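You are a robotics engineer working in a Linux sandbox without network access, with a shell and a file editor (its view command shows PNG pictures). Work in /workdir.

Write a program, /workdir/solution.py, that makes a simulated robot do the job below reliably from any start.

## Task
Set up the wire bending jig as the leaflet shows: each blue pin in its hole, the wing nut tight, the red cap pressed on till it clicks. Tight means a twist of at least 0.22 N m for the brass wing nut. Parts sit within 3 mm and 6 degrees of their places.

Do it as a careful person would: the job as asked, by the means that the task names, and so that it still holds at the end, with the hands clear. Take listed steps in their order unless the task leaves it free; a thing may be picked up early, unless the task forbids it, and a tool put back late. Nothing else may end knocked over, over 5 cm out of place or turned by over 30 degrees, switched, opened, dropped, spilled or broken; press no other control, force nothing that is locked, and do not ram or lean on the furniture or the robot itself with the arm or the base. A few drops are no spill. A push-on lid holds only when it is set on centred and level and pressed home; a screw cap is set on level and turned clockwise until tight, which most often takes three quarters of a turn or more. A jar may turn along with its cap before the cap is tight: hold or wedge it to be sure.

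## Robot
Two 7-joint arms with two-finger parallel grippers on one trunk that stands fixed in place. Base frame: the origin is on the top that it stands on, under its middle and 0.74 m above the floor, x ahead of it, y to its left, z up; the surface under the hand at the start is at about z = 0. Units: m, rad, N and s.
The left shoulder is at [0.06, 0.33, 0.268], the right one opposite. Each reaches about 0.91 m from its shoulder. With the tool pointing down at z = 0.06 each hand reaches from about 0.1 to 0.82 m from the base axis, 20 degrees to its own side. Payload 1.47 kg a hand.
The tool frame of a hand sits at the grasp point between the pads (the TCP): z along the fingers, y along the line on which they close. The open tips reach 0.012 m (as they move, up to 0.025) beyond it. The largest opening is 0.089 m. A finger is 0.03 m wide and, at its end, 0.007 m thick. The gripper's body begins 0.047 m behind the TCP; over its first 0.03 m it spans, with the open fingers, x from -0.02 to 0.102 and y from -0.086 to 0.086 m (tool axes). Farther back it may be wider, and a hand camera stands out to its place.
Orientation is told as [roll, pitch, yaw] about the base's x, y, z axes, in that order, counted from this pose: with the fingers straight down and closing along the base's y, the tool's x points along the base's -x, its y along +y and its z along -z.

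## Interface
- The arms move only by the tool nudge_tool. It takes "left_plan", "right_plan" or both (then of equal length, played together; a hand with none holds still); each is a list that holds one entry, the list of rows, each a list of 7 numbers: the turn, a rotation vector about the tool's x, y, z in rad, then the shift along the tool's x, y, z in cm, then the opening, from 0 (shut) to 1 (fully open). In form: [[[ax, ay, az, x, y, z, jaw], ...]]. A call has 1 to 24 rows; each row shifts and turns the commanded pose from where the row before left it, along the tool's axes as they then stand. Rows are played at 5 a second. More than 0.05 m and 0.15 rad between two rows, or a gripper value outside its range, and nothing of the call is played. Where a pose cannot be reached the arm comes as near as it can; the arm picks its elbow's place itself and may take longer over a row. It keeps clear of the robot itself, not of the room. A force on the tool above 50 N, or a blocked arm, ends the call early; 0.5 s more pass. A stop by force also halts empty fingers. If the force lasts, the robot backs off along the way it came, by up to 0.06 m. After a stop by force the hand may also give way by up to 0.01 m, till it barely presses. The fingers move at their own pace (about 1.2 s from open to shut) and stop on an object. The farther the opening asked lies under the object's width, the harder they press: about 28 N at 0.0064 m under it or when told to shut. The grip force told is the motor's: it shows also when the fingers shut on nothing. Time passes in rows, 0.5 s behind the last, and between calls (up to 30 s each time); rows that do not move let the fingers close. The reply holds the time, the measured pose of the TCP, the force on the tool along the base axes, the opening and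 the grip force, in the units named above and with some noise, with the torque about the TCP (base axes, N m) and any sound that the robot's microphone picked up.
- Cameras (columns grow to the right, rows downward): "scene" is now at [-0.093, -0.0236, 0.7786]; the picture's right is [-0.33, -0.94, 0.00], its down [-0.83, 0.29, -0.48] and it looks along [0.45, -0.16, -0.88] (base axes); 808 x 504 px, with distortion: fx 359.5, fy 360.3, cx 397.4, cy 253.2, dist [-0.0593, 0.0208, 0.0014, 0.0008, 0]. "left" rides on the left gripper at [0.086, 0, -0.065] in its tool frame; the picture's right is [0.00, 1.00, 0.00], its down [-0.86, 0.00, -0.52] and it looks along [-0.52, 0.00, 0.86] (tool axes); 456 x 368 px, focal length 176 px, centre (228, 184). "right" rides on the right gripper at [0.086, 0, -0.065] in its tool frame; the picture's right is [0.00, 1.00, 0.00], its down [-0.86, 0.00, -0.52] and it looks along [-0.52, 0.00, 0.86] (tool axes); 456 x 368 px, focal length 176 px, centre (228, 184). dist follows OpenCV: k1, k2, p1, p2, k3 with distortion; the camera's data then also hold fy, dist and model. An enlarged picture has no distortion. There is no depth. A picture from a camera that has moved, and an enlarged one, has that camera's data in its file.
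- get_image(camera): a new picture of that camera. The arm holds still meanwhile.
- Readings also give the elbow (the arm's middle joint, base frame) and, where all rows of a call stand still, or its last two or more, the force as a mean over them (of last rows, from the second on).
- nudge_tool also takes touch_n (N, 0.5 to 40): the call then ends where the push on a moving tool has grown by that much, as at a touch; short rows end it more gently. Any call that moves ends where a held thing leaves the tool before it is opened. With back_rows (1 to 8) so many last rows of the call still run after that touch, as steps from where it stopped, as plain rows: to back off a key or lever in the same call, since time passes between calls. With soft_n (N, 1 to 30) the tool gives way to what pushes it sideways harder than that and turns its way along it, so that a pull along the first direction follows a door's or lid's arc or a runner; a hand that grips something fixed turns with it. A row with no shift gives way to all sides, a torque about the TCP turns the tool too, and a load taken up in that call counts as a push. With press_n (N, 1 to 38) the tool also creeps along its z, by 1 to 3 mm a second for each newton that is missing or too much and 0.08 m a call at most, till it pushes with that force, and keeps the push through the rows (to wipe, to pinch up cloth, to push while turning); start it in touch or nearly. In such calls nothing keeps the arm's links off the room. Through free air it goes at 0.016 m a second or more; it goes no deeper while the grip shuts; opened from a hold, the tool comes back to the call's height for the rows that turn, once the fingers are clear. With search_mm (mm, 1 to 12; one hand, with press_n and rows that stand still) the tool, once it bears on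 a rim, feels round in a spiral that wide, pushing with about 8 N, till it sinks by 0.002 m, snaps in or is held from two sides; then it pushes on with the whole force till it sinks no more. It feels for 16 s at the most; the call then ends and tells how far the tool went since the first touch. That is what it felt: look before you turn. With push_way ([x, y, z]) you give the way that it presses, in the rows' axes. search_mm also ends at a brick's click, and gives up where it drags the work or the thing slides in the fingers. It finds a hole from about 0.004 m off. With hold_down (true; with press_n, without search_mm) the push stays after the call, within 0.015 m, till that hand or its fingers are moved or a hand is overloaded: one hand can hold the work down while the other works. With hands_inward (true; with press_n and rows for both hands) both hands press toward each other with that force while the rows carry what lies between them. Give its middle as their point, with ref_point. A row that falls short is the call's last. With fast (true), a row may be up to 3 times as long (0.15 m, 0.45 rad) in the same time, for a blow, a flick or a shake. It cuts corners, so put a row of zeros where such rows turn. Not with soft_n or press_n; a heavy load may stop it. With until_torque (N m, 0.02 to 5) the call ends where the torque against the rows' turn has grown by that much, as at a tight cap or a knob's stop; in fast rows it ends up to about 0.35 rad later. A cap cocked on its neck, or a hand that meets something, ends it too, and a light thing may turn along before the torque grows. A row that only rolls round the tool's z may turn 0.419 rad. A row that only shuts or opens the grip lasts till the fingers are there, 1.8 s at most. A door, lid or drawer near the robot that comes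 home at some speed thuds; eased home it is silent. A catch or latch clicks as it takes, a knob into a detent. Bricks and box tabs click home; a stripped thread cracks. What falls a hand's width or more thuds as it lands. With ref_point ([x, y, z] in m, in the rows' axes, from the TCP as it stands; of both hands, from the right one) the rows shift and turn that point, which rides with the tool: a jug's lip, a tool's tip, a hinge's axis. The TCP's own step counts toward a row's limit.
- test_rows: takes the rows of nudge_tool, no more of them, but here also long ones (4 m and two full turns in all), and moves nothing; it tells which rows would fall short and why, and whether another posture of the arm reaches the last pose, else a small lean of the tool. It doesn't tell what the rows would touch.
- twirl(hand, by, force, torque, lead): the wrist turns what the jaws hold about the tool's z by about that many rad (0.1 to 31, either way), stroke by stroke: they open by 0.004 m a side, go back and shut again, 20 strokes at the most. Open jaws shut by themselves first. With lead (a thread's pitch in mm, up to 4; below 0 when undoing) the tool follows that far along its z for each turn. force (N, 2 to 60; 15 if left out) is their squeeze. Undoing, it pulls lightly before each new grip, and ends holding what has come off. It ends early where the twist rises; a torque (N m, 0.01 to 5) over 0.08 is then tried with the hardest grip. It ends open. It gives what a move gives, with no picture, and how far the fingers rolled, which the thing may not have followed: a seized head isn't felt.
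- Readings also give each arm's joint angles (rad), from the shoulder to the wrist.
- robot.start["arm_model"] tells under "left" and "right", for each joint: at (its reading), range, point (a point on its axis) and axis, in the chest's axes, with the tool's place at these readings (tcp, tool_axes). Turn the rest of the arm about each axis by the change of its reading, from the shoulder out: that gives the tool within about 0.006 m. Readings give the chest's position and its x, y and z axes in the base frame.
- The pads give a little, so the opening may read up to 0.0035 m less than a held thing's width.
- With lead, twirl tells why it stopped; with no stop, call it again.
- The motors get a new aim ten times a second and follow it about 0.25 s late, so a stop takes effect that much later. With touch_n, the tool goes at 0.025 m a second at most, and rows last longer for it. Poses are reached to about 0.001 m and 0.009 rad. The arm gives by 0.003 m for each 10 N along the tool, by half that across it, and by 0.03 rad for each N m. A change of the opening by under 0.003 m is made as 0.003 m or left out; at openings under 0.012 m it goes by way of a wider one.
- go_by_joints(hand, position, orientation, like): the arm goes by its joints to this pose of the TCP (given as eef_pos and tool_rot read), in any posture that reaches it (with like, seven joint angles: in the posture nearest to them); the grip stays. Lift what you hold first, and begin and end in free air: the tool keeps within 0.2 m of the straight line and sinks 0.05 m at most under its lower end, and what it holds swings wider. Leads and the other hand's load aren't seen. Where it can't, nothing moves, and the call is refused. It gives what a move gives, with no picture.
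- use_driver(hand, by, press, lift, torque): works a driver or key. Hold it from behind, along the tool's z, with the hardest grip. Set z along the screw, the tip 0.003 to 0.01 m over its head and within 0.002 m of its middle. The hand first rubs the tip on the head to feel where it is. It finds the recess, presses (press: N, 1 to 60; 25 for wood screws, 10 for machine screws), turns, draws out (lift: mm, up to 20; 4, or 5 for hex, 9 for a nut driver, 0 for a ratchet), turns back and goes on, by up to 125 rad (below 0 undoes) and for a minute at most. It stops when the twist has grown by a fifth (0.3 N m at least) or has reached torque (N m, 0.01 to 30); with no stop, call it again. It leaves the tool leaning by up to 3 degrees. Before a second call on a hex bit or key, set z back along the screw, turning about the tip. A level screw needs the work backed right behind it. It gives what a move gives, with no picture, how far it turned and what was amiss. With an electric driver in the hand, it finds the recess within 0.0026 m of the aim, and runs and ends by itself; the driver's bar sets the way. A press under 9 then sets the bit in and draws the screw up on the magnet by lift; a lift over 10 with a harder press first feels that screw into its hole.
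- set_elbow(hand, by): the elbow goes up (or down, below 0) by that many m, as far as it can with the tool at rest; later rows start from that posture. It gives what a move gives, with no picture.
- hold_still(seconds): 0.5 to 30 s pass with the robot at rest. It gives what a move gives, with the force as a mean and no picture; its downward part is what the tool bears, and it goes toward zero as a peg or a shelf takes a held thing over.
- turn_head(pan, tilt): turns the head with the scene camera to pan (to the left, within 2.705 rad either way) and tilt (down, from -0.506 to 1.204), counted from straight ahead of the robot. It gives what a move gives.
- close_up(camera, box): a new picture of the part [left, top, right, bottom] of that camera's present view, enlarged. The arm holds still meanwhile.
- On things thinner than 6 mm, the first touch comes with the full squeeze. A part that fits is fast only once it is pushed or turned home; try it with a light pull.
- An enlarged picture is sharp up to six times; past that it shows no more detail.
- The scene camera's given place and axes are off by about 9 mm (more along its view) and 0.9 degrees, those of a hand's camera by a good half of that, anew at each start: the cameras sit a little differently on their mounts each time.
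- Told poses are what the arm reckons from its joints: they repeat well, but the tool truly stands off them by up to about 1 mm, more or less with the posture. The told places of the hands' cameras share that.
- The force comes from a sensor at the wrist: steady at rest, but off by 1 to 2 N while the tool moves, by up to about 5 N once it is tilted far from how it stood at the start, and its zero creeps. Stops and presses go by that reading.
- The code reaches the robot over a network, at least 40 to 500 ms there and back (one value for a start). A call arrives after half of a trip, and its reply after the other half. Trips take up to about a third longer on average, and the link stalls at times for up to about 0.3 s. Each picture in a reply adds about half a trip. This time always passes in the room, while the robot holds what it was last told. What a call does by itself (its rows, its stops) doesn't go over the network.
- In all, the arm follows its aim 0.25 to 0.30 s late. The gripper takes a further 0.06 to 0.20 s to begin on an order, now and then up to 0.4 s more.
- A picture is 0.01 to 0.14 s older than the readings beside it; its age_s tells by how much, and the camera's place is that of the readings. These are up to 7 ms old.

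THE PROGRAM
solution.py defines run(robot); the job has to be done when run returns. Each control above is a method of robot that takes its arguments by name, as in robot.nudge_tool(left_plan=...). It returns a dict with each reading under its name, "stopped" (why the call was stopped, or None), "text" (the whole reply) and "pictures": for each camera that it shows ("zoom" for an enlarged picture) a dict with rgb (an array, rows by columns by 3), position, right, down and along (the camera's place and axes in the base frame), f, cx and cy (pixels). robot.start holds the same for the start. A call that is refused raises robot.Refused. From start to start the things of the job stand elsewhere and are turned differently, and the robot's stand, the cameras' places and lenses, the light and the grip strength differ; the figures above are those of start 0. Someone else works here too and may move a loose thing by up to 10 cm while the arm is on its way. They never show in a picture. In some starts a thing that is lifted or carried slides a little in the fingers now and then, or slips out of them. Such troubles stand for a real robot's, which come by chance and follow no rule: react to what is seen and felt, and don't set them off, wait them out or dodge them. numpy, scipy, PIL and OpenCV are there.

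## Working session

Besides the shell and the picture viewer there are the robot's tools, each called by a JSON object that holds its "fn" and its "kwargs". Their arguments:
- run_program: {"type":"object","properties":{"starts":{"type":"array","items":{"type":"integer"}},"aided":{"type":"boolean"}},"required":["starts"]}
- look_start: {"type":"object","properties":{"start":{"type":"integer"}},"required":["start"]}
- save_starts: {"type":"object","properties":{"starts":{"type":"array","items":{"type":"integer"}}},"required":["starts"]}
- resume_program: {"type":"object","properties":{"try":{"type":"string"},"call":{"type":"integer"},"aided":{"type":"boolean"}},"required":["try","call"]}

Start 0 reads:
t: 0.0
left_eef_pos: [0.3186, 0.0354, 0.3668]
left_tool_rot: [0.001, 0.0, 0.0]
left_contact_force: [0.0, 0.0, 0.0]
left_wrist_torque: [0.0, 0.0, 0.0]
left_opening: 0.0888
left_gripper_force: 0.0
left_joint angles: [0.695, -0.286, 0.129, 1.934, 0.037, 1.491, -2.325]
left_elbow: [0.0301, 0.346, 0.564]
right_eef_pos: [0.4477, -0.4399, 0.3266]
right_tool_rot: [0.0, -0.002, 0.002]
right_contact_force: [0.0, 0.0, 0.0]
right_wrist_torque: [0.0, 0.0, 0.0]
right_opening: 0.0888
right_gripper_force: 0.1
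right_joint angles: [-1.199, -0.382, 0.763, 2.019, 0.265, 1.41, 2.625]
right_elbow: [0.067, -0.2481, 0.554]
chest position: [-0.0, -0.0001, 0.2679]
chest axes: [[1.0, 0.0004, 0.0], [-0.0004, 1.0, 0.0], [0.0, 0.0, 1.0]]
head pan, tilt: [-0.339, 1.073]
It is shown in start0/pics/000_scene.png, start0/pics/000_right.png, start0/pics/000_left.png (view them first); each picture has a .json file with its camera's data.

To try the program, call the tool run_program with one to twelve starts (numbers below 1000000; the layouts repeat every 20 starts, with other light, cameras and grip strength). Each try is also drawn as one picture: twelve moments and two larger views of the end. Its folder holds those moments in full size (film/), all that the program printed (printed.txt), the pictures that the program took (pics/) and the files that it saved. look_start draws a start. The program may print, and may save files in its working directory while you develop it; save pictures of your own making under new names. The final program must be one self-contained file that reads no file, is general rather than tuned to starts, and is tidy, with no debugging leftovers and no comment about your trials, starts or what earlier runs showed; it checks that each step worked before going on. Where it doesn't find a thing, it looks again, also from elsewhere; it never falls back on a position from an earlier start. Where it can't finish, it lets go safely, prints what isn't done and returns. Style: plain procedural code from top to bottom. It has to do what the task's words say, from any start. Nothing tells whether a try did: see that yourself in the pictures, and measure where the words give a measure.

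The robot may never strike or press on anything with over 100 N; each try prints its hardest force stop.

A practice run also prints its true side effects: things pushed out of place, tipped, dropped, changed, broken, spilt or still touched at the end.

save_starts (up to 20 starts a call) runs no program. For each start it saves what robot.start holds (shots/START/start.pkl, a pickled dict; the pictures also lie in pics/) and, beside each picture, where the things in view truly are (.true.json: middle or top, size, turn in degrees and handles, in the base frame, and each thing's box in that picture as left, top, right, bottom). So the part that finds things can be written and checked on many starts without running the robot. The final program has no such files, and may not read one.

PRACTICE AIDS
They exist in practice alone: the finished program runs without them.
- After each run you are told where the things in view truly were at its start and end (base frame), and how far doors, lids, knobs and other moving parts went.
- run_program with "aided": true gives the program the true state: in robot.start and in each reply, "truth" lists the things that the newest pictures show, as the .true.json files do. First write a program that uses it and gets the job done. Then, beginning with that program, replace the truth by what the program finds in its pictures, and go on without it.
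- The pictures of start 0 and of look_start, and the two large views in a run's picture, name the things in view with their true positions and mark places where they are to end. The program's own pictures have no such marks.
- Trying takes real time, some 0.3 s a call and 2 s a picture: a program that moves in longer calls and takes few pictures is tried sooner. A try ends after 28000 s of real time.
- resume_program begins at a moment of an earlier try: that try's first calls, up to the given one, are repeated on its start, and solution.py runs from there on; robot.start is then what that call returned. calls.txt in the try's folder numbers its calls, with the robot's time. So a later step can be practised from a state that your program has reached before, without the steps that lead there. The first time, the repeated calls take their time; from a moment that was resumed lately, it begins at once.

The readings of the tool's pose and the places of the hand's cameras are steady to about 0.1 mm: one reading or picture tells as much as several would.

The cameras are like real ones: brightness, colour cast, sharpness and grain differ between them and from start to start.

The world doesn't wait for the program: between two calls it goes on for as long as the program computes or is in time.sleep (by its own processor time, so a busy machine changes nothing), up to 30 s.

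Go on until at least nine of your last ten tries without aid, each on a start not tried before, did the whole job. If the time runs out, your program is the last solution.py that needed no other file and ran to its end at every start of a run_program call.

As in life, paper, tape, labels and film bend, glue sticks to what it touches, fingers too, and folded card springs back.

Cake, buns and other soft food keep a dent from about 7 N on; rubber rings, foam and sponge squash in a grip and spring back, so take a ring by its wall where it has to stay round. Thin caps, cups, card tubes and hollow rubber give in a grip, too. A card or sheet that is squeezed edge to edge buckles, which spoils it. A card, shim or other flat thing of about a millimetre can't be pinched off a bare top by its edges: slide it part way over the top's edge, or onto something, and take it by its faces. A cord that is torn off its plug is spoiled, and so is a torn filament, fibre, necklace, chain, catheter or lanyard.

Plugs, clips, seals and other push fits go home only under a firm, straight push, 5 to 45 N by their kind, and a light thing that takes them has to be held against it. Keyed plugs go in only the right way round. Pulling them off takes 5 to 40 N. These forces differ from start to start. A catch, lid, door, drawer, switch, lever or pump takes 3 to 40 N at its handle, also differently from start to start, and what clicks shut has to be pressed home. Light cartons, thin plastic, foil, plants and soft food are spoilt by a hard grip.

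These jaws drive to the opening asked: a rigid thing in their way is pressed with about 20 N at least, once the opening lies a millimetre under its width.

```bash
cd /workdir; ls -laR . | head -50; for f in start0/pics/*.json; do echo $f; cat $f; echo; done; nproc; free -g; python3 -V
```

```text
.:
total 16
drwxr-xr-x  4 agent agent 4096 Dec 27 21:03 .
drwxr-xr-x 22 root  root  4096 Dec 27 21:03 ..
drwxr-xr-x  2 agent agent 4096 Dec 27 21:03 pics
drwxr-xr-x  3 agent agent 4096 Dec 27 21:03 start0

./pics:
total 8
drwxr-xr-x 2 agent agent 4096 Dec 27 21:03 .
drwxr-xr-x 4 agent agent 4096 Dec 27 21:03 ..

./start0:
total 12
drwxr-xr-x 3 agent agent 4096 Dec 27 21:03 .
drwxr-xr-x 4 agent agent 4096 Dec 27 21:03 ..
drwxr-xr-x 2 agent agent 4096 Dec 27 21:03 pics

./start0/pics:
total 1056
drwxr-xr-x 2 agent agent   4096 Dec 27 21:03 .
drwxr-xr-x 3 agent agent   4096 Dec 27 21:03 ..
-rw-r--r-- 1 agent agent    195 Jan  1  1970 000_left.json
-rw-r--r-- 1 agent agent 242556 Jan  1  1970 000_left.png
-rw-r--r-- 1 agent agent    196 Jan  1  1970 000_right.json
-rw-r--r-- 1 agent agent 206543 Jan  1  1970 000_right.png
-rw-r--r-- 1 agent agent    277 Jan  1  1970 000_scene.json
-rw-r--r-- 1 agent agent 605293 Jan  1  1970 000_scene.png
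start0/pics/000_left.json
{"position": [0.2326, 0.0346, 0.4308], "right": [-0.0022, 1.0, 0.0001], "down": [0.8559, 0.0018, 0.5172], "along": [0.5172, 0.0012, -0.8559], "f": 176.3, "cx": 228.0, "cy": 184.0, "age_s": 0.038}
start0/pics/000_right.json
{"position": [0.3612, -0.4392, 0.3908], "right": [-0.0028, 1.0, 0.0005], "down": [0.8548, 0.0021, 0.5188], "along": [0.5188, 0.0018, -0.8548], "f": 176.3, "cx": 228.0, "cy": 184.0, "age_s": 0.056}
start0/pics/000_scene.json
{"position": [-0.093, -0.0236, 0.7786], "right": [-0.3316, -0.9434, 0.0], "down": [-0.8294, 0.2915, -0.4766], "along": [0.4497, -0.158, -0.8791], "f": 359.5, "cx": 397.4, "cy": 253.2, "fy": 360.3, "dist": [-0.0593, 0.0208, 0.0014, 0.0008, 0], "model": "radial", "age_s": 0.032}
2
               total        used        free      shared  buff/cache   available
Mem:               3           0           3           0           0           3
Swap:              0           0           0
Python 3.13.15
```

View /workdir/start0/pics/000_scene.png

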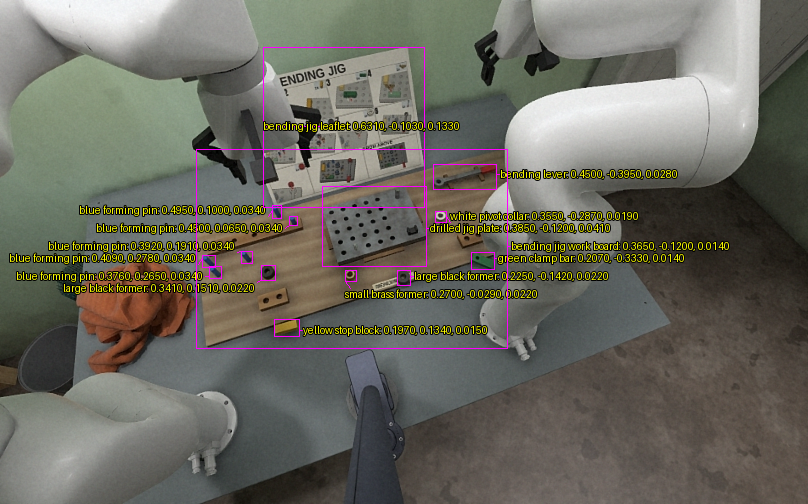

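View /workdir/start0/pics/000_right.png

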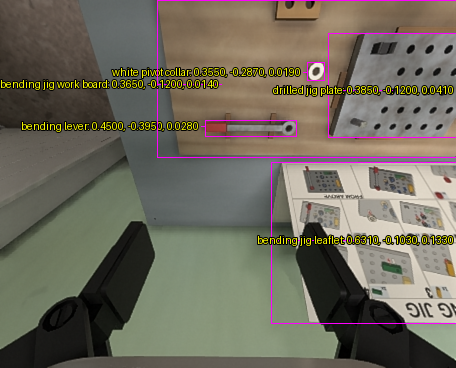

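View /workdir/start0/pics/000_left.png

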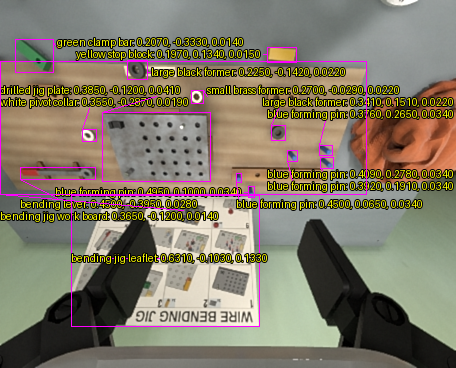

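{"fn": "save_starts", "kwargs": {"starts": [0,1,2,3,4,5,6,7,8,9,10,11,12,13,14,15,16,17,18,19]}}

```text
shots/0: start.pkl, pics/000_scene.true.json, pics/000_right.true.json, pics/000_left.true.json
shots/1: start.pkl, pics/000_scene.true.json, pics/000_right.true.json, pics/000_left.true.json
shots/2: start.pkl, pics/000_scene.true.json, pics/000_right.true.json, pics/000_left.true.json
shots/3: start.pkl, pics/000_scene.true.json, pics/000_right.true.json, pics/000_left.true.json
shots/4: start.pkl, pics/000_scene.true.json, pics/000_right.true.json, pics/000_left.true.json
shots/5: start.pkl, pics/000_scene.true.json, pics/000_right.true.json, pics/000_left.true.json
shots/6: start.pkl, pics/000_scene.true.json, pics/000_right.true.json, pics/000_left.true.json
shots/7: start.pkl, pics/000_scene.true.json, pics/000_right.true.json, pics/000_left.true.json
shots/8: start.pkl, pics/000_scene.true.json, pics/000_right.true.json, pics/000_left.true.json
shots/9: start.pkl, pics/000_scene.true.json, pics/000_right.true.json, pics/000_left.true.json
shots/10: start.pkl, pics/000_scene.true.json, pics/000_right.true.json, pics/000_left.true.json
shots/11: start.pkl, pics/000_scene.true.json, pics/000_right.true.json, pics/000_left.true.json
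shots/12: start.pkl, pics/000_scene.true.json, pics/000_right.true.json, pics/000_left.true.json
shots/13: start.pkl, pics/000_scene.true.json, pics/000_right.true.json, pics/000_left.true.json
shots/14: start.pkl, pics/000_scene.true.json, pics/000_right.true.json, pics/000_left.true.json
shots/15: start.pkl, pics/000_scene.true.json, pics/000_right.true.json, pics/000_left.true.json
shots/16: start.pkl, pics/000_scene.true.json, pics/000_right.true.json, pics/000_left.true.json
shots/17: start.pkl, pics/000_scene.true.json, pics/000_right.true.json, pics/000_left.true.json
shots/18: start.pkl, pics/000_scene.true.json, pics/000_right.true.json, pics/000_left.true.json
shots/19: start.pkl, pics/000_scene.true.json, pics/000_right.true.json, pics/000_left.true.json
```

```bash
cd /workdir; ls -R shots/0; python3 -c "
import pickle,json
s=pickle.load(open('shots/0/start.pkl','rb'))
for k,v in s.items():
    if k=='pictures':
        for c,p in v.items(): print(c,{a:(b if a!='rgb' else b.shape) for a,b in p.items()})
    else: print(k,':',v)
"; cat shots/0/pics/000_scene.true.json
```

```text
shots/0:
pics
start.pkl

shots/0/pics:
000_left.json
000_left.png
000_left.true.json
000_right.json
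000_right.png
000_right.true.json
000_scene.json
000_scene.png
000_scene.true.json
stopped : None
text : t: 0.0
left_eef_pos: [0.3186, 0.0354, 0.3668]
left_tool_rot: [0.001, 0.0, 0.0]
left_contact_force: [0.0, 0.0, 0.0]
left_wrist_torque: [0.0, 0.0, 0.0]
left_opening: 0.0888
left_gripper_force: 0.0
left_joint angles: [0.695, -0.286, 0.129, 1.934, 0.037, 1.491, -2.325]
left_elbow: [0.0301, 0.346, 0.564]
right_eef_pos: [0.4477, -0.4399, 0.3266]
right_tool_rot: [0.0, -0.002, 0.002]
right_contact_force: [0.0, 0.0, 0.0]
right_wrist_torque: [0.0, 0.0, 0.0]
right_opening: 0.0888
right_gripper_force: 0.1
right_joint angles: [-1.199, -0.382, 0.763, 2.019, 0.265, 1.41, 2.625]
right_elbow: [0.067, -0.2481, 0.554]
chest position: [-0.0, -0.0001, 0.2679]
chest axes: [[1.0, 0.0004, 0.0], [-0.0004, 1.0, 0.0], [0.0, 0.0, 1.0]]
head pan, tilt: [-0.339, 1.073]
t : 0.0
left_eef_pos : [0.3186, 0.0354, 0.3668]
left_tool_rot : [0.001, 0.0, 0.0]
left_contact_force : [0.0, 0.0, 0.0]
left_wrist_torque : [0.0, 0.0, 0.0]
left_opening : 0.0888
left_gripper_force : 0.0
left_joint angles : [0.695, -0.286, 0.129, 1.934, 0.037, 1.491, -2.325]
left_elbow : [0.0301, 0.346, 0.564]
right_eef_pos : [0.4477, -0.4399, 0.3266]
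right_tool_rot : [0.0, -0.002, 0.002]
right_contact_force : [0.0, 0.0, 0.0]
right_wrist_torque : [0.0, 0.0, 0.0]
right_opening : 0.0888
right_gripper_force : 0.1
right_joint angles : [-1.199, -0.382, 0.763, 2.019, 0.265, 1.41, 2.625]
right_elbow : [0.067, -0.2481, 0.554]
chest position : [-0.0, -0.0001, 0.2679]
chest axes : [[1.0, 0.0004, 0.0], [-0.0004, 1.0, 0.0], [0.0, 0.0, 1.0]]
head pan, tilt : [-0.339, 1.073]
scene {'position': array([-0.093 , -0.0236,  0.7786]), 'right': array([-0.3316, -0.9434,  0.    ]), 'down': array([-0.8294,  0.2915, -0.4766]), 'along': array([ 0.4497, -0.158 , -0.8791]), 'f': 359.5, 'cx': 397.4, 'cy': 253.2, 'fy': 360.3, 'dist': array([-0.0593,  0.0208,  0.0014,  0.0008,  0.    ]), 'model': 'radial', 'age_s': 0.032, 'rgb': (504, 808, 3)}
right {'position': array([ 0.3612, -0.4392,  0.3908]), 'right': array([-2.8e-03,  1.0e+00,  5.0e-04]), 'down': array([0.8548, 0.0021, 0.5188]), 'along': array([ 0.5188,  0.0018, -0.8548]), 'f': 176.3, 'cx': 228.0, 'cy': 184.0, 'age_s': 0.056, 'rgb': (368, 456, 3)}
left {'position': array([0.2326, 0.0346, 0.4308]), 'right': array([-2.2e-03,  1.0e+00,  1.0e-04]), 'down': array([0.8559, 0.0018, 0.5172]), 'along': array([ 0.5172,  0.0012, -0.8559]), 'f': 176.3, 'cx': 228.0, 'cy': 184.0, 'age_s': 0.038, 'rgb': (368, 456, 3)}
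arm_model : {'left': {'at': [0.69516, -0.28606, 0.12933, 1.93452, 0.03648, 1.49103, -2.32495], 'range': [[-3.05433, 3.05433], [-2.02458, 2.05949], [-3.05433, 3.05433], [-0.05236, 3.15905], [-3.05433, 3.05433], [-1.65806, 3.10669], [-3.05433, 3.05433]], 'point': [[0.06, 0.33, 0.0], [0.06, 0.33, 0.0], [-0.0035, 0.383, 0.2811], [0.0305, 0.3458, 0.2958], [0.2665, 0.0905, 0.3457], [0.2665, 0.0905, 0.3457], [0.3186, 0.0352, 0.2487]], 'axis': [[0.0, 0.0, -1.0], [0.6406, 0.7679, 0.0], [0.2167, -0.1807, -0.9594], [0.7302, 0.6823, 0.0364], [-0.6827, 0.7264, 0.0798], [0.7287, 0.6848, 0.0], [0.0001, -0.0001, 1.0]], 'slides': [False, False, False, False, False, False, False], 'tcp': [0.3185, 0.0352, 0.0989], 'tool_axes': [[-1.0, -0.0003, 0.0001], [-0.0003, 1.0, 0.0001], [-0.0001, 0.0001, -1.0]]}, 'right': {'at': [-1.19817, -0.38258, 0.76271, 2.01952, 0.26529, 1.40953, 2.62463], 'range': [[-3.05433, 3.05433], [-2.02458, 2.05949], [-3.05433, 3.05433], [-0.05236, 3.15905], [-3.05433, 3.05433], [-1.65806, 3.10669], [-3.05433, 3.05433]], 'point': [[0.06, -0.33, 0.0], [0.06, -0.33, 0.0], [0.0202, -0.2281, 0.2718], [0.0668, -0.2477, 0.286], [0.3813, -0.4028, 0.3053], [0.3813, -0.4028, 0.3053], [0.4475, -0.4403, 0.2084]], 'axis': [[0.0, 0.0, 1.0], [0.9314, 0.364, 0.0], [-0.1359, 0.3478, 0.9277], [0.44, 0.8601, -0.258], [0.8587, -0.487, -0.1592], [0.4935, 0.8698, 0.0008], [0.0016, 0.0001, -1.0]], 'slides': [False, False, False, False, False, False, False], 'tcp': [0.4477, -0.4403, 0.0586], 'tool_axes': [[-1.0, -0.0009, -0.0016], [-0.0009, 1.0, 0.0001], [0.0016, 0.0001, -1.0]]}}
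{"time_s": 0.0, "things": [{"name": "blue forming pin", "centre": [0.409, 0.278, 0.034], "size": [0.012, 0.012, 0.04], "yaw": 177.0, "tilt": 0, "foot_top_z": [0.014, 0.054], "box": [202, 255, 215, 267]}, {"name": "blue forming pin", "centre": [0.376, 0.265, 0.034], "size": [0.012, 0.012, 0.04], "yaw": -137.0, "tilt": 0, "foot_top_z": [0.014, 0.054], "box": [209, 266, 221, 278]}, {"name": "blue forming pin", "centre": [0.392, 0.191, 0.034], "size": [0.012, 0.012, 0.04], "yaw": -89.0, "tilt": 0, "foot_top_z": [0.014, 0.054], "box": [241, 251, 252, 263]}, {"name": "blue forming pin", "centre": [0.495, 0.1, 0.034], "size": [0.012, 0.012, 0.04], "yaw": 132.0, "tilt": 0, "foot_top_z": [0.014, 0.054], "box": [272, 205, 281, 218]}, {"name": "blue forming pin", "centre": [0.45, 0.065, 0.034], "size": [0.012, 0.012, 0.04], "yaw": -90.0, "tilt": 0, "foot_top_z": [0.014, 0.054], "box": [289, 216, 297, 225]}, {"name": "large black former", "centre": [0.341, 0.151, 0.022], "size": [0.03, 0.03, 0.016], "yaw": 65.0, "tilt": 0, "foot_top_z": [0.014, 0.03], "box": [261, 265, 275, 280]}, {"name": "large black former", "centre": [0.225, -0.142, 0.022], "size": [0.03, 0.03, 0.016], "yaw": -179.0, "tilt": 0, "foot_top_z": [0.014, 0.03], "box": [397, 270, 410, 285]}, {"name": "small brass former", "centre": [0.27, -0.029, 0.022], "size": [0.022, 0.022, 0.016], "yaw": -11.0, "tilt": 0, "foot_top_z": [0.014, 0.03], "box": [345, 270, 356, 281]}, {"name": "yellow stop block", "centre": [0.197, 0.134, 0.015], "size": [0.018, 0.048, 0.03], "yaw": 177.0, "tilt": 0, "foot_top_z": [0.0, 0.03], "box": [274, 319, 299, 336]}, {"name": "green clamp bar", "centre": [0.207, -0.333, 0.014], "size": [0.052, 0.02, 0.023], "yaw": -131.0, "tilt": 10, "foot_top_z": [-0.002, 0.03], "box": [471, 252, 494, 269]}, {"name":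 "white pivot collar", "centre": [0.355, -0.287, 0.019], "size": [0.026, 0.025, 0.01], "yaw": 41.0, "tilt": 0, "foot_top_z": [0.014, 0.024], "box": [435, 211, 446, 222]}, {"name": "bending lever", "centre": [0.45, -0.395, 0.028], "size": [0.028, 0.179, 0.012], "yaw": 0.0, "tilt": 0, "foot_top_z": [0.022, 0.034], "box": [433, 164, 496, 189]}, {"name": "drilled jig plate", "centre": [0.385, -0.12, 0.041], "size": [0.22, 0.16, 0.053], "yaw": -90.0, "tilt": 0, "foot_top_z": [0.014, 0.067], "box": [322, 186, 426, 266]}, {"name": "bending jig work board", "centre": [0.365, -0.12, 0.014], "size": [0.86, 0.3, 0.028], "yaw": -90.0, "tilt": 0, "foot_top_z": [0.0, 0.028], "box": [196, 149, 507, 348]}, {"name": "bending jig leaflet", "centre": [0.631, -0.103, 0.133], "size": [0.42, 0.193, 0.265], "yaw": -90.0, "tilt": 0, "foot_top_z": [0.0, 0.265], "box": [263, 47, 424, 207]}]}
```

View /workdir/shots/0/pics/000_scene.png

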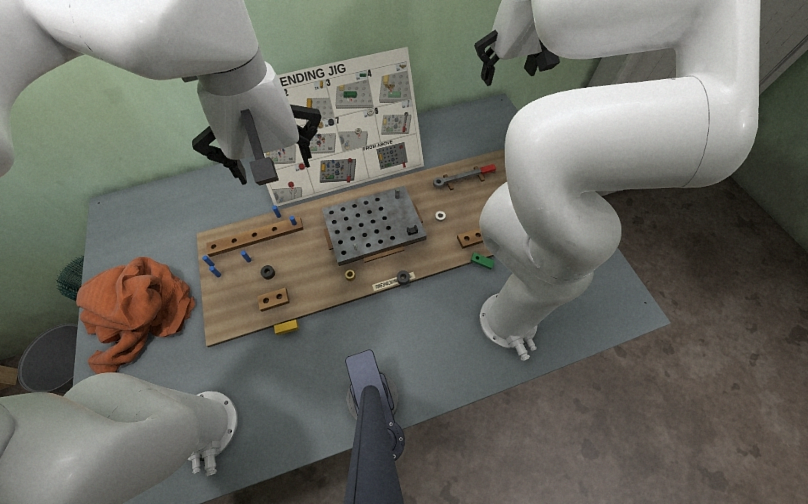

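```bash
cd /workdir; python3 -c "
import json,glob
for s in range(20):
    d={}
    for c in ['scene','left','right']:
        for t in json.load(open(f'shots/{s}/pics/000_{c}.true.json'))['things']:
            d[(t['name'],tuple(t['centre']))]=t
    print('start',s)
    for k in sorted(d): t=d[k]; print('  ',t['name'],t['centre'],t['size'],t['yaw'],t['tilt'],t['foot_top_z'],{a:b for a,b in t.items() if a not in ('name','centre','size','yaw','tilt','foot_top_z','box')} or '')
" > truth20.txt; head -120 truth20.txt
python3 -c "
from PIL import Image
for g in range(5):
    W=Image.new('RGB',(1616,1008))
    for i in range(4):
        W.paste(Image.open(f'shots/{g*4+i}/pics/000_scene.png'),((i%2)*808,(i//2)*504))
    W.save(f'pics/m{g}.png')
"
```

```text
start 0
   bending jig leaflet [0.631, -0.103, 0.133] [0.42, 0.193, 0.265] -90.0 0 [0.0, 0.265] 
   bending jig work board [0.365, -0.12, 0.014] [0.86, 0.3, 0.028] -90.0 0 [0.0, 0.028] 
   bending lever [0.45, -0.395, 0.028] [0.028, 0.179, 0.012] 0.0 0 [0.022, 0.034] 
   blue forming pin [0.376, 0.265, 0.034] [0.012, 0.012, 0.04] -137.0 0 [0.014, 0.054] 
   blue forming pin [0.392, 0.191, 0.034] [0.012, 0.012, 0.04] -89.0 0 [0.014, 0.054] 
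   blue forming pin [0.409, 0.278, 0.034] [0.012, 0.012, 0.04] 177.0 0 [0.014, 0.054] 
   blue forming pin [0.45, 0.065, 0.034] [0.012, 0.012, 0.04] -90.0 0 [0.014, 0.054] 
   blue forming pin [0.495, 0.1, 0.034] [0.012, 0.012, 0.04] 132.0 0 [0.014, 0.054] 
   drilled jig plate [0.385, -0.12, 0.041] [0.22, 0.16, 0.053] -90.0 0 [0.014, 0.067] 
   green clamp bar [0.207, -0.333, 0.014] [0.052, 0.02, 0.023] -131.0 10 [-0.002, 0.03] 
   large black former [0.225, -0.142, 0.022] [0.03, 0.03, 0.016] -179.0 0 [0.014, 0.03] 
   large black former [0.341, 0.151, 0.022] [0.03, 0.03, 0.016] 65.0 0 [0.014, 0.03] 
   small brass former [0.27, -0.029, 0.022] [0.022, 0.022, 0.016] -11.0 0 [0.014, 0.03] 
   white pivot collar [0.355, -0.287, 0.019] [0.026, 0.025, 0.01] 41.0 0 [0.014, 0.024] 
   yellow stop block [0.197, 0.134, 0.015] [0.018, 0.048, 0.03] 177.0 0 [0.0, 0.03] 
start 1
   bending jig leaflet [0.594, 0.039, 0.133] [0.42, 0.193, 0.265] -92.0 0 [0.0, 0.265] 
   bending lever [0.4, -0.345, 0.028] [0.028, 0.179, 0.012] 0.0 0 [0.022, 0.034] 
   blue forming pin [0.317, 0.358, 0.034] [0.012, 0.012, 0.04] -84.0 0 [0.014, 0.054] 
   blue forming pin [0.438, 0.233, 0.034] [0.012, 0.012, 0.04] 100.0 0 [0.014, 0.054] 
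   blue forming pin [0.44, 0.195, 0.034] [0.012, 0.012, 0.04] 92.0 0 [0.014, 0.054] 
   blue forming pin [0.455, -0.136, 0.034] [0.012, 0.012, 0.04] -142.0 0 [0.014, 0.054] 
   blue forming pin [0.463, 0.148, 0.034] [0.012, 0.012, 0.04] 75.0 0 [0.014, 0.054] 
   brass wing nut [0.151, -0.361, 0.01] [0.04, 0.017, 0.021] -177.0 90 [-0.006, 0.026] 
   drilled jig plate [0.335, -0.07, 0.041] [0.22, 0.16, 0.053] -90.0 0 [0.014, 0.067] 
   green clamp bar [0.176, -0.285, 0.024] [0.052, 0.02, 0.023] -122.0 90 [0.014, 0.034] 
   large black former [0.21, 0.057, 0.022] [0.03, 0.03, 0.016] -88.0 0 [0.014, 0.03] 
   large black former [0.211, 0.133, 0.022] [0.03, 0.03, 0.016] -127.0 0 [0.014, 0.03] 
   red pivot cap [0.29, -0.387, 0.022] [0.022, 0.022, 0.016] -38.0 0 [0.014, 0.03] 
   small brass former [0.168, -0.062, 0.022] [0.022, 0.022, 0.016] -4.0 0 [0.014, 0.03] 
   white pivot collar [0.284, -0.445, 0.019] [0.026, 0.025, 0.01] -97.0 0 [0.014, 0.024] 
   yellow stop block [0.27, 0.307, 0.029] [0.018, 0.048, 0.03] 175.0 0 [0.014, 0.044] 
start 2
   bending jig leaflet [0.595, 0.03, 0.133] [0.42, 0.193, 0.265] -90.0 0 [0.0, 0.265] 
   bending lever [0.4, -0.245, 0.028] [0.028, 0.179, 0.012] 0.0 0 [0.022, 0.034] 
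   blue forming pin [0.332, 0.445, 0.034] [0.012, 0.012, 0.04] -156.0 0 [0.014, 0.054] 
   blue forming pin [0.36, 0.174, 0.034] [0.012, 0.012, 0.04] -115.0 0 [0.014, 0.054] 
   blue forming pin [0.45, 0.421, 0.034] [0.012, 0.012, 0.04] -37.0 0 [0.014, 0.054] 
   blue forming pin [0.464, 0.019, 0.034] [0.012, 0.012, 0.04] 56.0 0 [0.014, 0.054] 
   blue forming pin [0.471, 0.283, 0.02] [0.012, 0.012, 0.04] -167.0 0 [0.0, 0.04] 
   brass wing nut [0.14, -0.191, 0.008] [0.04, 0.017, 0.021] 179.0 90 [0.0, 0.017] 
   drilled jig plate [0.335, 0.03, 0.041] [0.22, 0.16, 0.053] -90.0 0 [0.014, 0.067] 
   green clamp bar [0.182, -0.217, 0.024] [0.052, 0.02, 0.023] 102.0 90 [0.014, 0.034] 
   large black former [0.202, 0.182, 0.022] [0.03, 0.03, 0.016] -70.0 0 [0.014, 0.03] 
   large black former [0.312, 0.203, 0.022] [0.03, 0.03, 0.016] -119.0 0 [0.014, 0.03] 
   red pivot cap [0.276, -0.36, 0.022] [0.022, 0.022, 0.016] 173.0 0 [0.014, 0.03] 
   small brass former [0.193, 0.235, 0.022] [0.022, 0.022, 0.016] 73.0 0 [0.014, 0.03] 
   white pivot collar [0.168, -0.11, 0.019] [0.026, 0.025, 0.01] 174.0 0 [0.014, 0.024] 
   yellow stop block [0.12, 0.231, 0.015] [0.018, 0.048, 0.03] 60.0 0 [0.0, 0.03] 
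start 3
   bending jig work board [0.365, 0.03, 0.014] [0.86, 0.3, 0.028] -90.0 0 [0.0, 0.028] 
   bending lever [0.45, -0.245, 0.028] [0.028, 0.179, 0.012] 0.0 0 [0.022, 0.034] 
   blue forming pin [0.49, -0.062, 0.034] [0.012, 0.012, 0.04] 103.0 0 [0.014, 0.054] 
   blue forming pin [0.512, 0.333, 0.034] [0.012, 0.012, 0.04] 107.0 0 [0.014, 0.054] 
   blue forming pin [0.522, 0.415, 0.02] [0.012, 0.012, 0.04] -70.0 0 [0.0, 0.04] 
   blue forming pin [0.523, 0.157, 0.02] [0.012, 0.012, 0.04] 47.0 0 [0.0, 0.04] 
   blue forming pin [0.536, 0.461, 0.006] [0.012, 0.012, 0.04] 89.0 90 [-0.002, 0.014] 
   brass wing nut [0.289, -0.252, 0.022] [0.04, 0.017, 0.021] 17.0 90 [0.008, 0.036] 
   drilled jig plate [0.385, 0.03, 0.041] [0.22, 0.16, 0.053] -90.0 0 [0.014, 0.067] 
   green clamp bar [0.198, -0.227, 0.014] [0.052, 0.02, 0.023] 161.0 6 [-0.001, 0.028] 
   large black former [0.256, 0.134, 0.022] [0.03, 0.03, 0.016] 129.0 0 [0.014, 0.03] 
   large black former [0.285, 0.389, 0.022] [0.03, 0.03, 0.016] 50.0 0 [0.014, 0.03] 
   red pivot cap [0.197, -0.089, 0.008] [0.022, 0.022, 0.016] -85.0 0 [0.0, 0.016] 
   small brass former [0.281, 0.228, 0.022] [0.022, 0.022, 0.016] 162.0 0 [0.014, 0.03] 
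   white pivot collar [0.24, -0.118, 0.019] [0.026, 0.025, 0.01] 105.0 0 [0.014, 0.024] 
   yellow stop block [0.204, 0.409, 0.019] [0.018, 0.048, 0.03] -180.0 97 [0.0, 0.038] 
start 4
   bending jig work board [0.365, 0.03, 0.014] [0.86, 0.3, 0.028] -90.0 0 [0.0, 0.028] 
   bending lever [0.45, -0.245, 0.028] [0.028, 0.179, 0.012] 0.0 0 [0.022, 0.034] 
   blue forming pin [0.484, 0.143, 0.034] [0.012, 0.012, 0.04] -2.0 0 [0.014, 0.054] 
   blue forming pin [0.484, 0.397, 0.034] [0.012, 0.012, 0.04] 134.0 0 [0.014, 0.054] 
   blue forming pin [0.492, 0.295, 0.034] [0.012, 0.012, 0.04] -110.0 0 [0.014, 0.054] 
   blue forming pin [0.505, 0.36, 0.034] [0.012, 0.012, 0.04] -56.0 0 [0.014, 0.054] 
   blue forming pin [0.536, 0.162, 0.017] [0.012, 0.012, 0.04] -163.0 45 [-0.002, 0.036] 
   brass wing nut [0.206, -0.209, 0.011] [0.04, 0.017, 0.021] 135.0 74 [-0.009, 0.03] 
   drilled jig plate [0.385, 0.03, 0.041] [0.22, 0.16, 0.053] -90.0 0 [0.014, 0.067] 
   green clamp bar [0.258, -0.29, 0.022] [0.052, 0.02, 0.023] 29.0 15 [0.004, 0.04] 
   large black former [0.179, 0.201, 0.008] [0.03, 0.03, 0.016] 93.0 0 [0.0, 0.016] 
   large black former [0.199, 0.351, 0.015] [0.03, 0.03, 0.016] -87.0 90 [-0.002, 0.032] 
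   red pivot cap [0.193, -0.149, 0.008] [0.022, 0.022, 0.016] -54.0 0 [0.0, 0.016] 
   small brass former [0.182, 0.007, 0.008] [0.022, 0.022, 0.016] 43.0 180 [0.0, 0.016] 
   white pivot collar [0.319, -0.318, 0.019] [0.026, 0.025, 0.01] -39.0 0 [0.014, 0.024] 
   yellow stop block [0.226, 0.289, 0.029] [0.018, 0.048, 0.03] 119.0 0 [0.014, 0.044] 
start 5
   bending jig leaflet [0.647, -0.158, 0.133] [0.42, 0.193, 0.265] -89.0 0 [0.0, 0.265] 
   bending lever [0.45, -0.345, 0.028] [0.028, 0.179, 0.012] 0.0 0 [0.022, 0.034] 
   blue forming pin [0.413, 0.284, 0.034] [0.012, 0.012, 0.04] 164.0 0 [0.014, 0.054] 
   blue forming pin [0.449, 0.066, 0.034] [0.012, 0.012, 0.04] 139.0 0 [0.014, 0.054] 
   blue forming pin [0.493, 0.28, 0.034] [0.012, 0.012, 0.04] -169.0 0 [0.014, 0.054] 
   blue forming pin [0.496, 0.12, 0.034] [0.012, 0.012, 0.04] -13.0 0 [0.014, 0.054] 
   blue forming pin [0.522, 0.211, 0.02] [0.012, 0.012, 0.04] 72.0 0 [0.0, 0.04] 
   brass wing nut [0.194, -0.383, 0.008] [0.04, 0.017, 0.021] 63.0 90 [0.0, 0.017] 
   drilled jig plate [0.385, -0.07, 0.041] [0.22, 0.16, 0.053] -90.0 0 [0.014, 0.067] 
   green clamp bar [0.297, -0.326, 0.024] [0.052, 0.02, 0.023] 46.0 90 [0.014, 0.034] 
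   large black former [0.286, 0.33, 0.022] [0.03, 0.03, 0.016] -133.0 0 [0.014, 0.03] 
   large black former [0.317, 0.236, 0.022] [0.03, 0.03, 0.016] -113.0 0 [0.014, 0.03] 
   red pivot cap [0.171, -0.206, 0.008] [0.022, 0.022, 0.016] -40.0 180 [0.0, 0.016] 
   small brass former [0.285, 0.151, 0.022] [0.022, 0.022, 0.016] 112.0 0 [0.014, 0.03] 
   white pivot collar [0.259, -0.205, 0.019] [0.026, 0.025, 0.01] -113.0 0 [0.014, 0.024] 
   yellow stop block [0.24, -0.012, 0.029] [0.018, 0.048, 0.03] -61.0 0 [0.014, 0.044] 
start 6
   bending jig leaflet [0.644, 0.011, 0.133] [0.42, 0.193, 0.265] -91.0 0 [0.0, 0.265] 
   bending lever [0.45, -0.295, 0.028] [0.028, 0.179, 0.012] 0.0 0 [0.022, 0.034] 
   blue forming pin [0.377, 0.367, 0.034] [0.012, 0.012, 0.04] 28.0 0 [0.014, 0.054] 
   blue forming pin [0.422, 0.184, 0.034] [0.012, 0.012, 0.04] -109.0 0 [0.014, 0.054] 
   blue forming pin [0.481, 0.128, 0.034] [0.012, 0.012, 0.04] -57.0 0 [0.014, 0.054] 
   blue forming pin [0.482, 0.373, 0.034] [0.012, 0.012, 0.04] 49.0 0 [0.014, 0.054] 
   blue forming pin [0.514, 0.316, 0.034] [0.012, 0.012, 0.04] 175.0 0 [0.014, 0.054] 
   brass wing nut [0.172, -0.259, 0.008] [0.04, 0.017, 0.021] 0.0 90 [0.0, 0.017] 
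   drilled jig plate [0.385, -0.02, 0.041] [0.22, 0.16, 0.053] -90.0 0 [0.014, 0.067] 
   green clamp bar [0.167, -0.318, 0.008] [0.052, 0.02, 0.023] -58.0 15 [-0.01, 0.026] 
   large black former [0.216, 0.035, 0.022] [0.03, 0.03, 0.016] 140.0 0 [0.014, 0.03] 
   large black former [0.256, 0.327, 0.022] [0.03, 0.03, 0.016] -164.0 0 [0.014, 0.03] 
   red pivot cap [0.257, -0.125, 0.022] [0.022, 0.022, 0.016] 163.0 0 [0.014, 0.03] 
   small brass former [0.327, 0.204, 0.022] [0.022, 0.022, 0.016] 89.0 0 [0.014, 0.03] 
   white pivot collar [0.344, -0.373, 0.019] [0.026, 0.025, 0.01] -146.0 0 [0.014, 0.024] 
   yellow stop block [0.216, 0.121, 0.029] [0.018, 0.048, 0.03] -167.0 0 [0.014, 0.044] 
start 7
   bending jig work board [0.365, 0.03, 0.014] [0.86, 0.3, 0.028] -90.0 0 [0.0, 0.028] Traceback (most recent call last):
  File "<string>", line 9, in <module>
    for k in sorted(d): t=d[k]; print('  ',t['name'],t['centre'],t['size'],t['yaw'],t['tilt'],t['foot_top_z'],{a:b for a,b in t.items() if a not in ('name','centre','size','yaw','tilt','foot_top_z','box')} or '')
                                                                 ~^^^^^^^^
KeyError: 'size'
```

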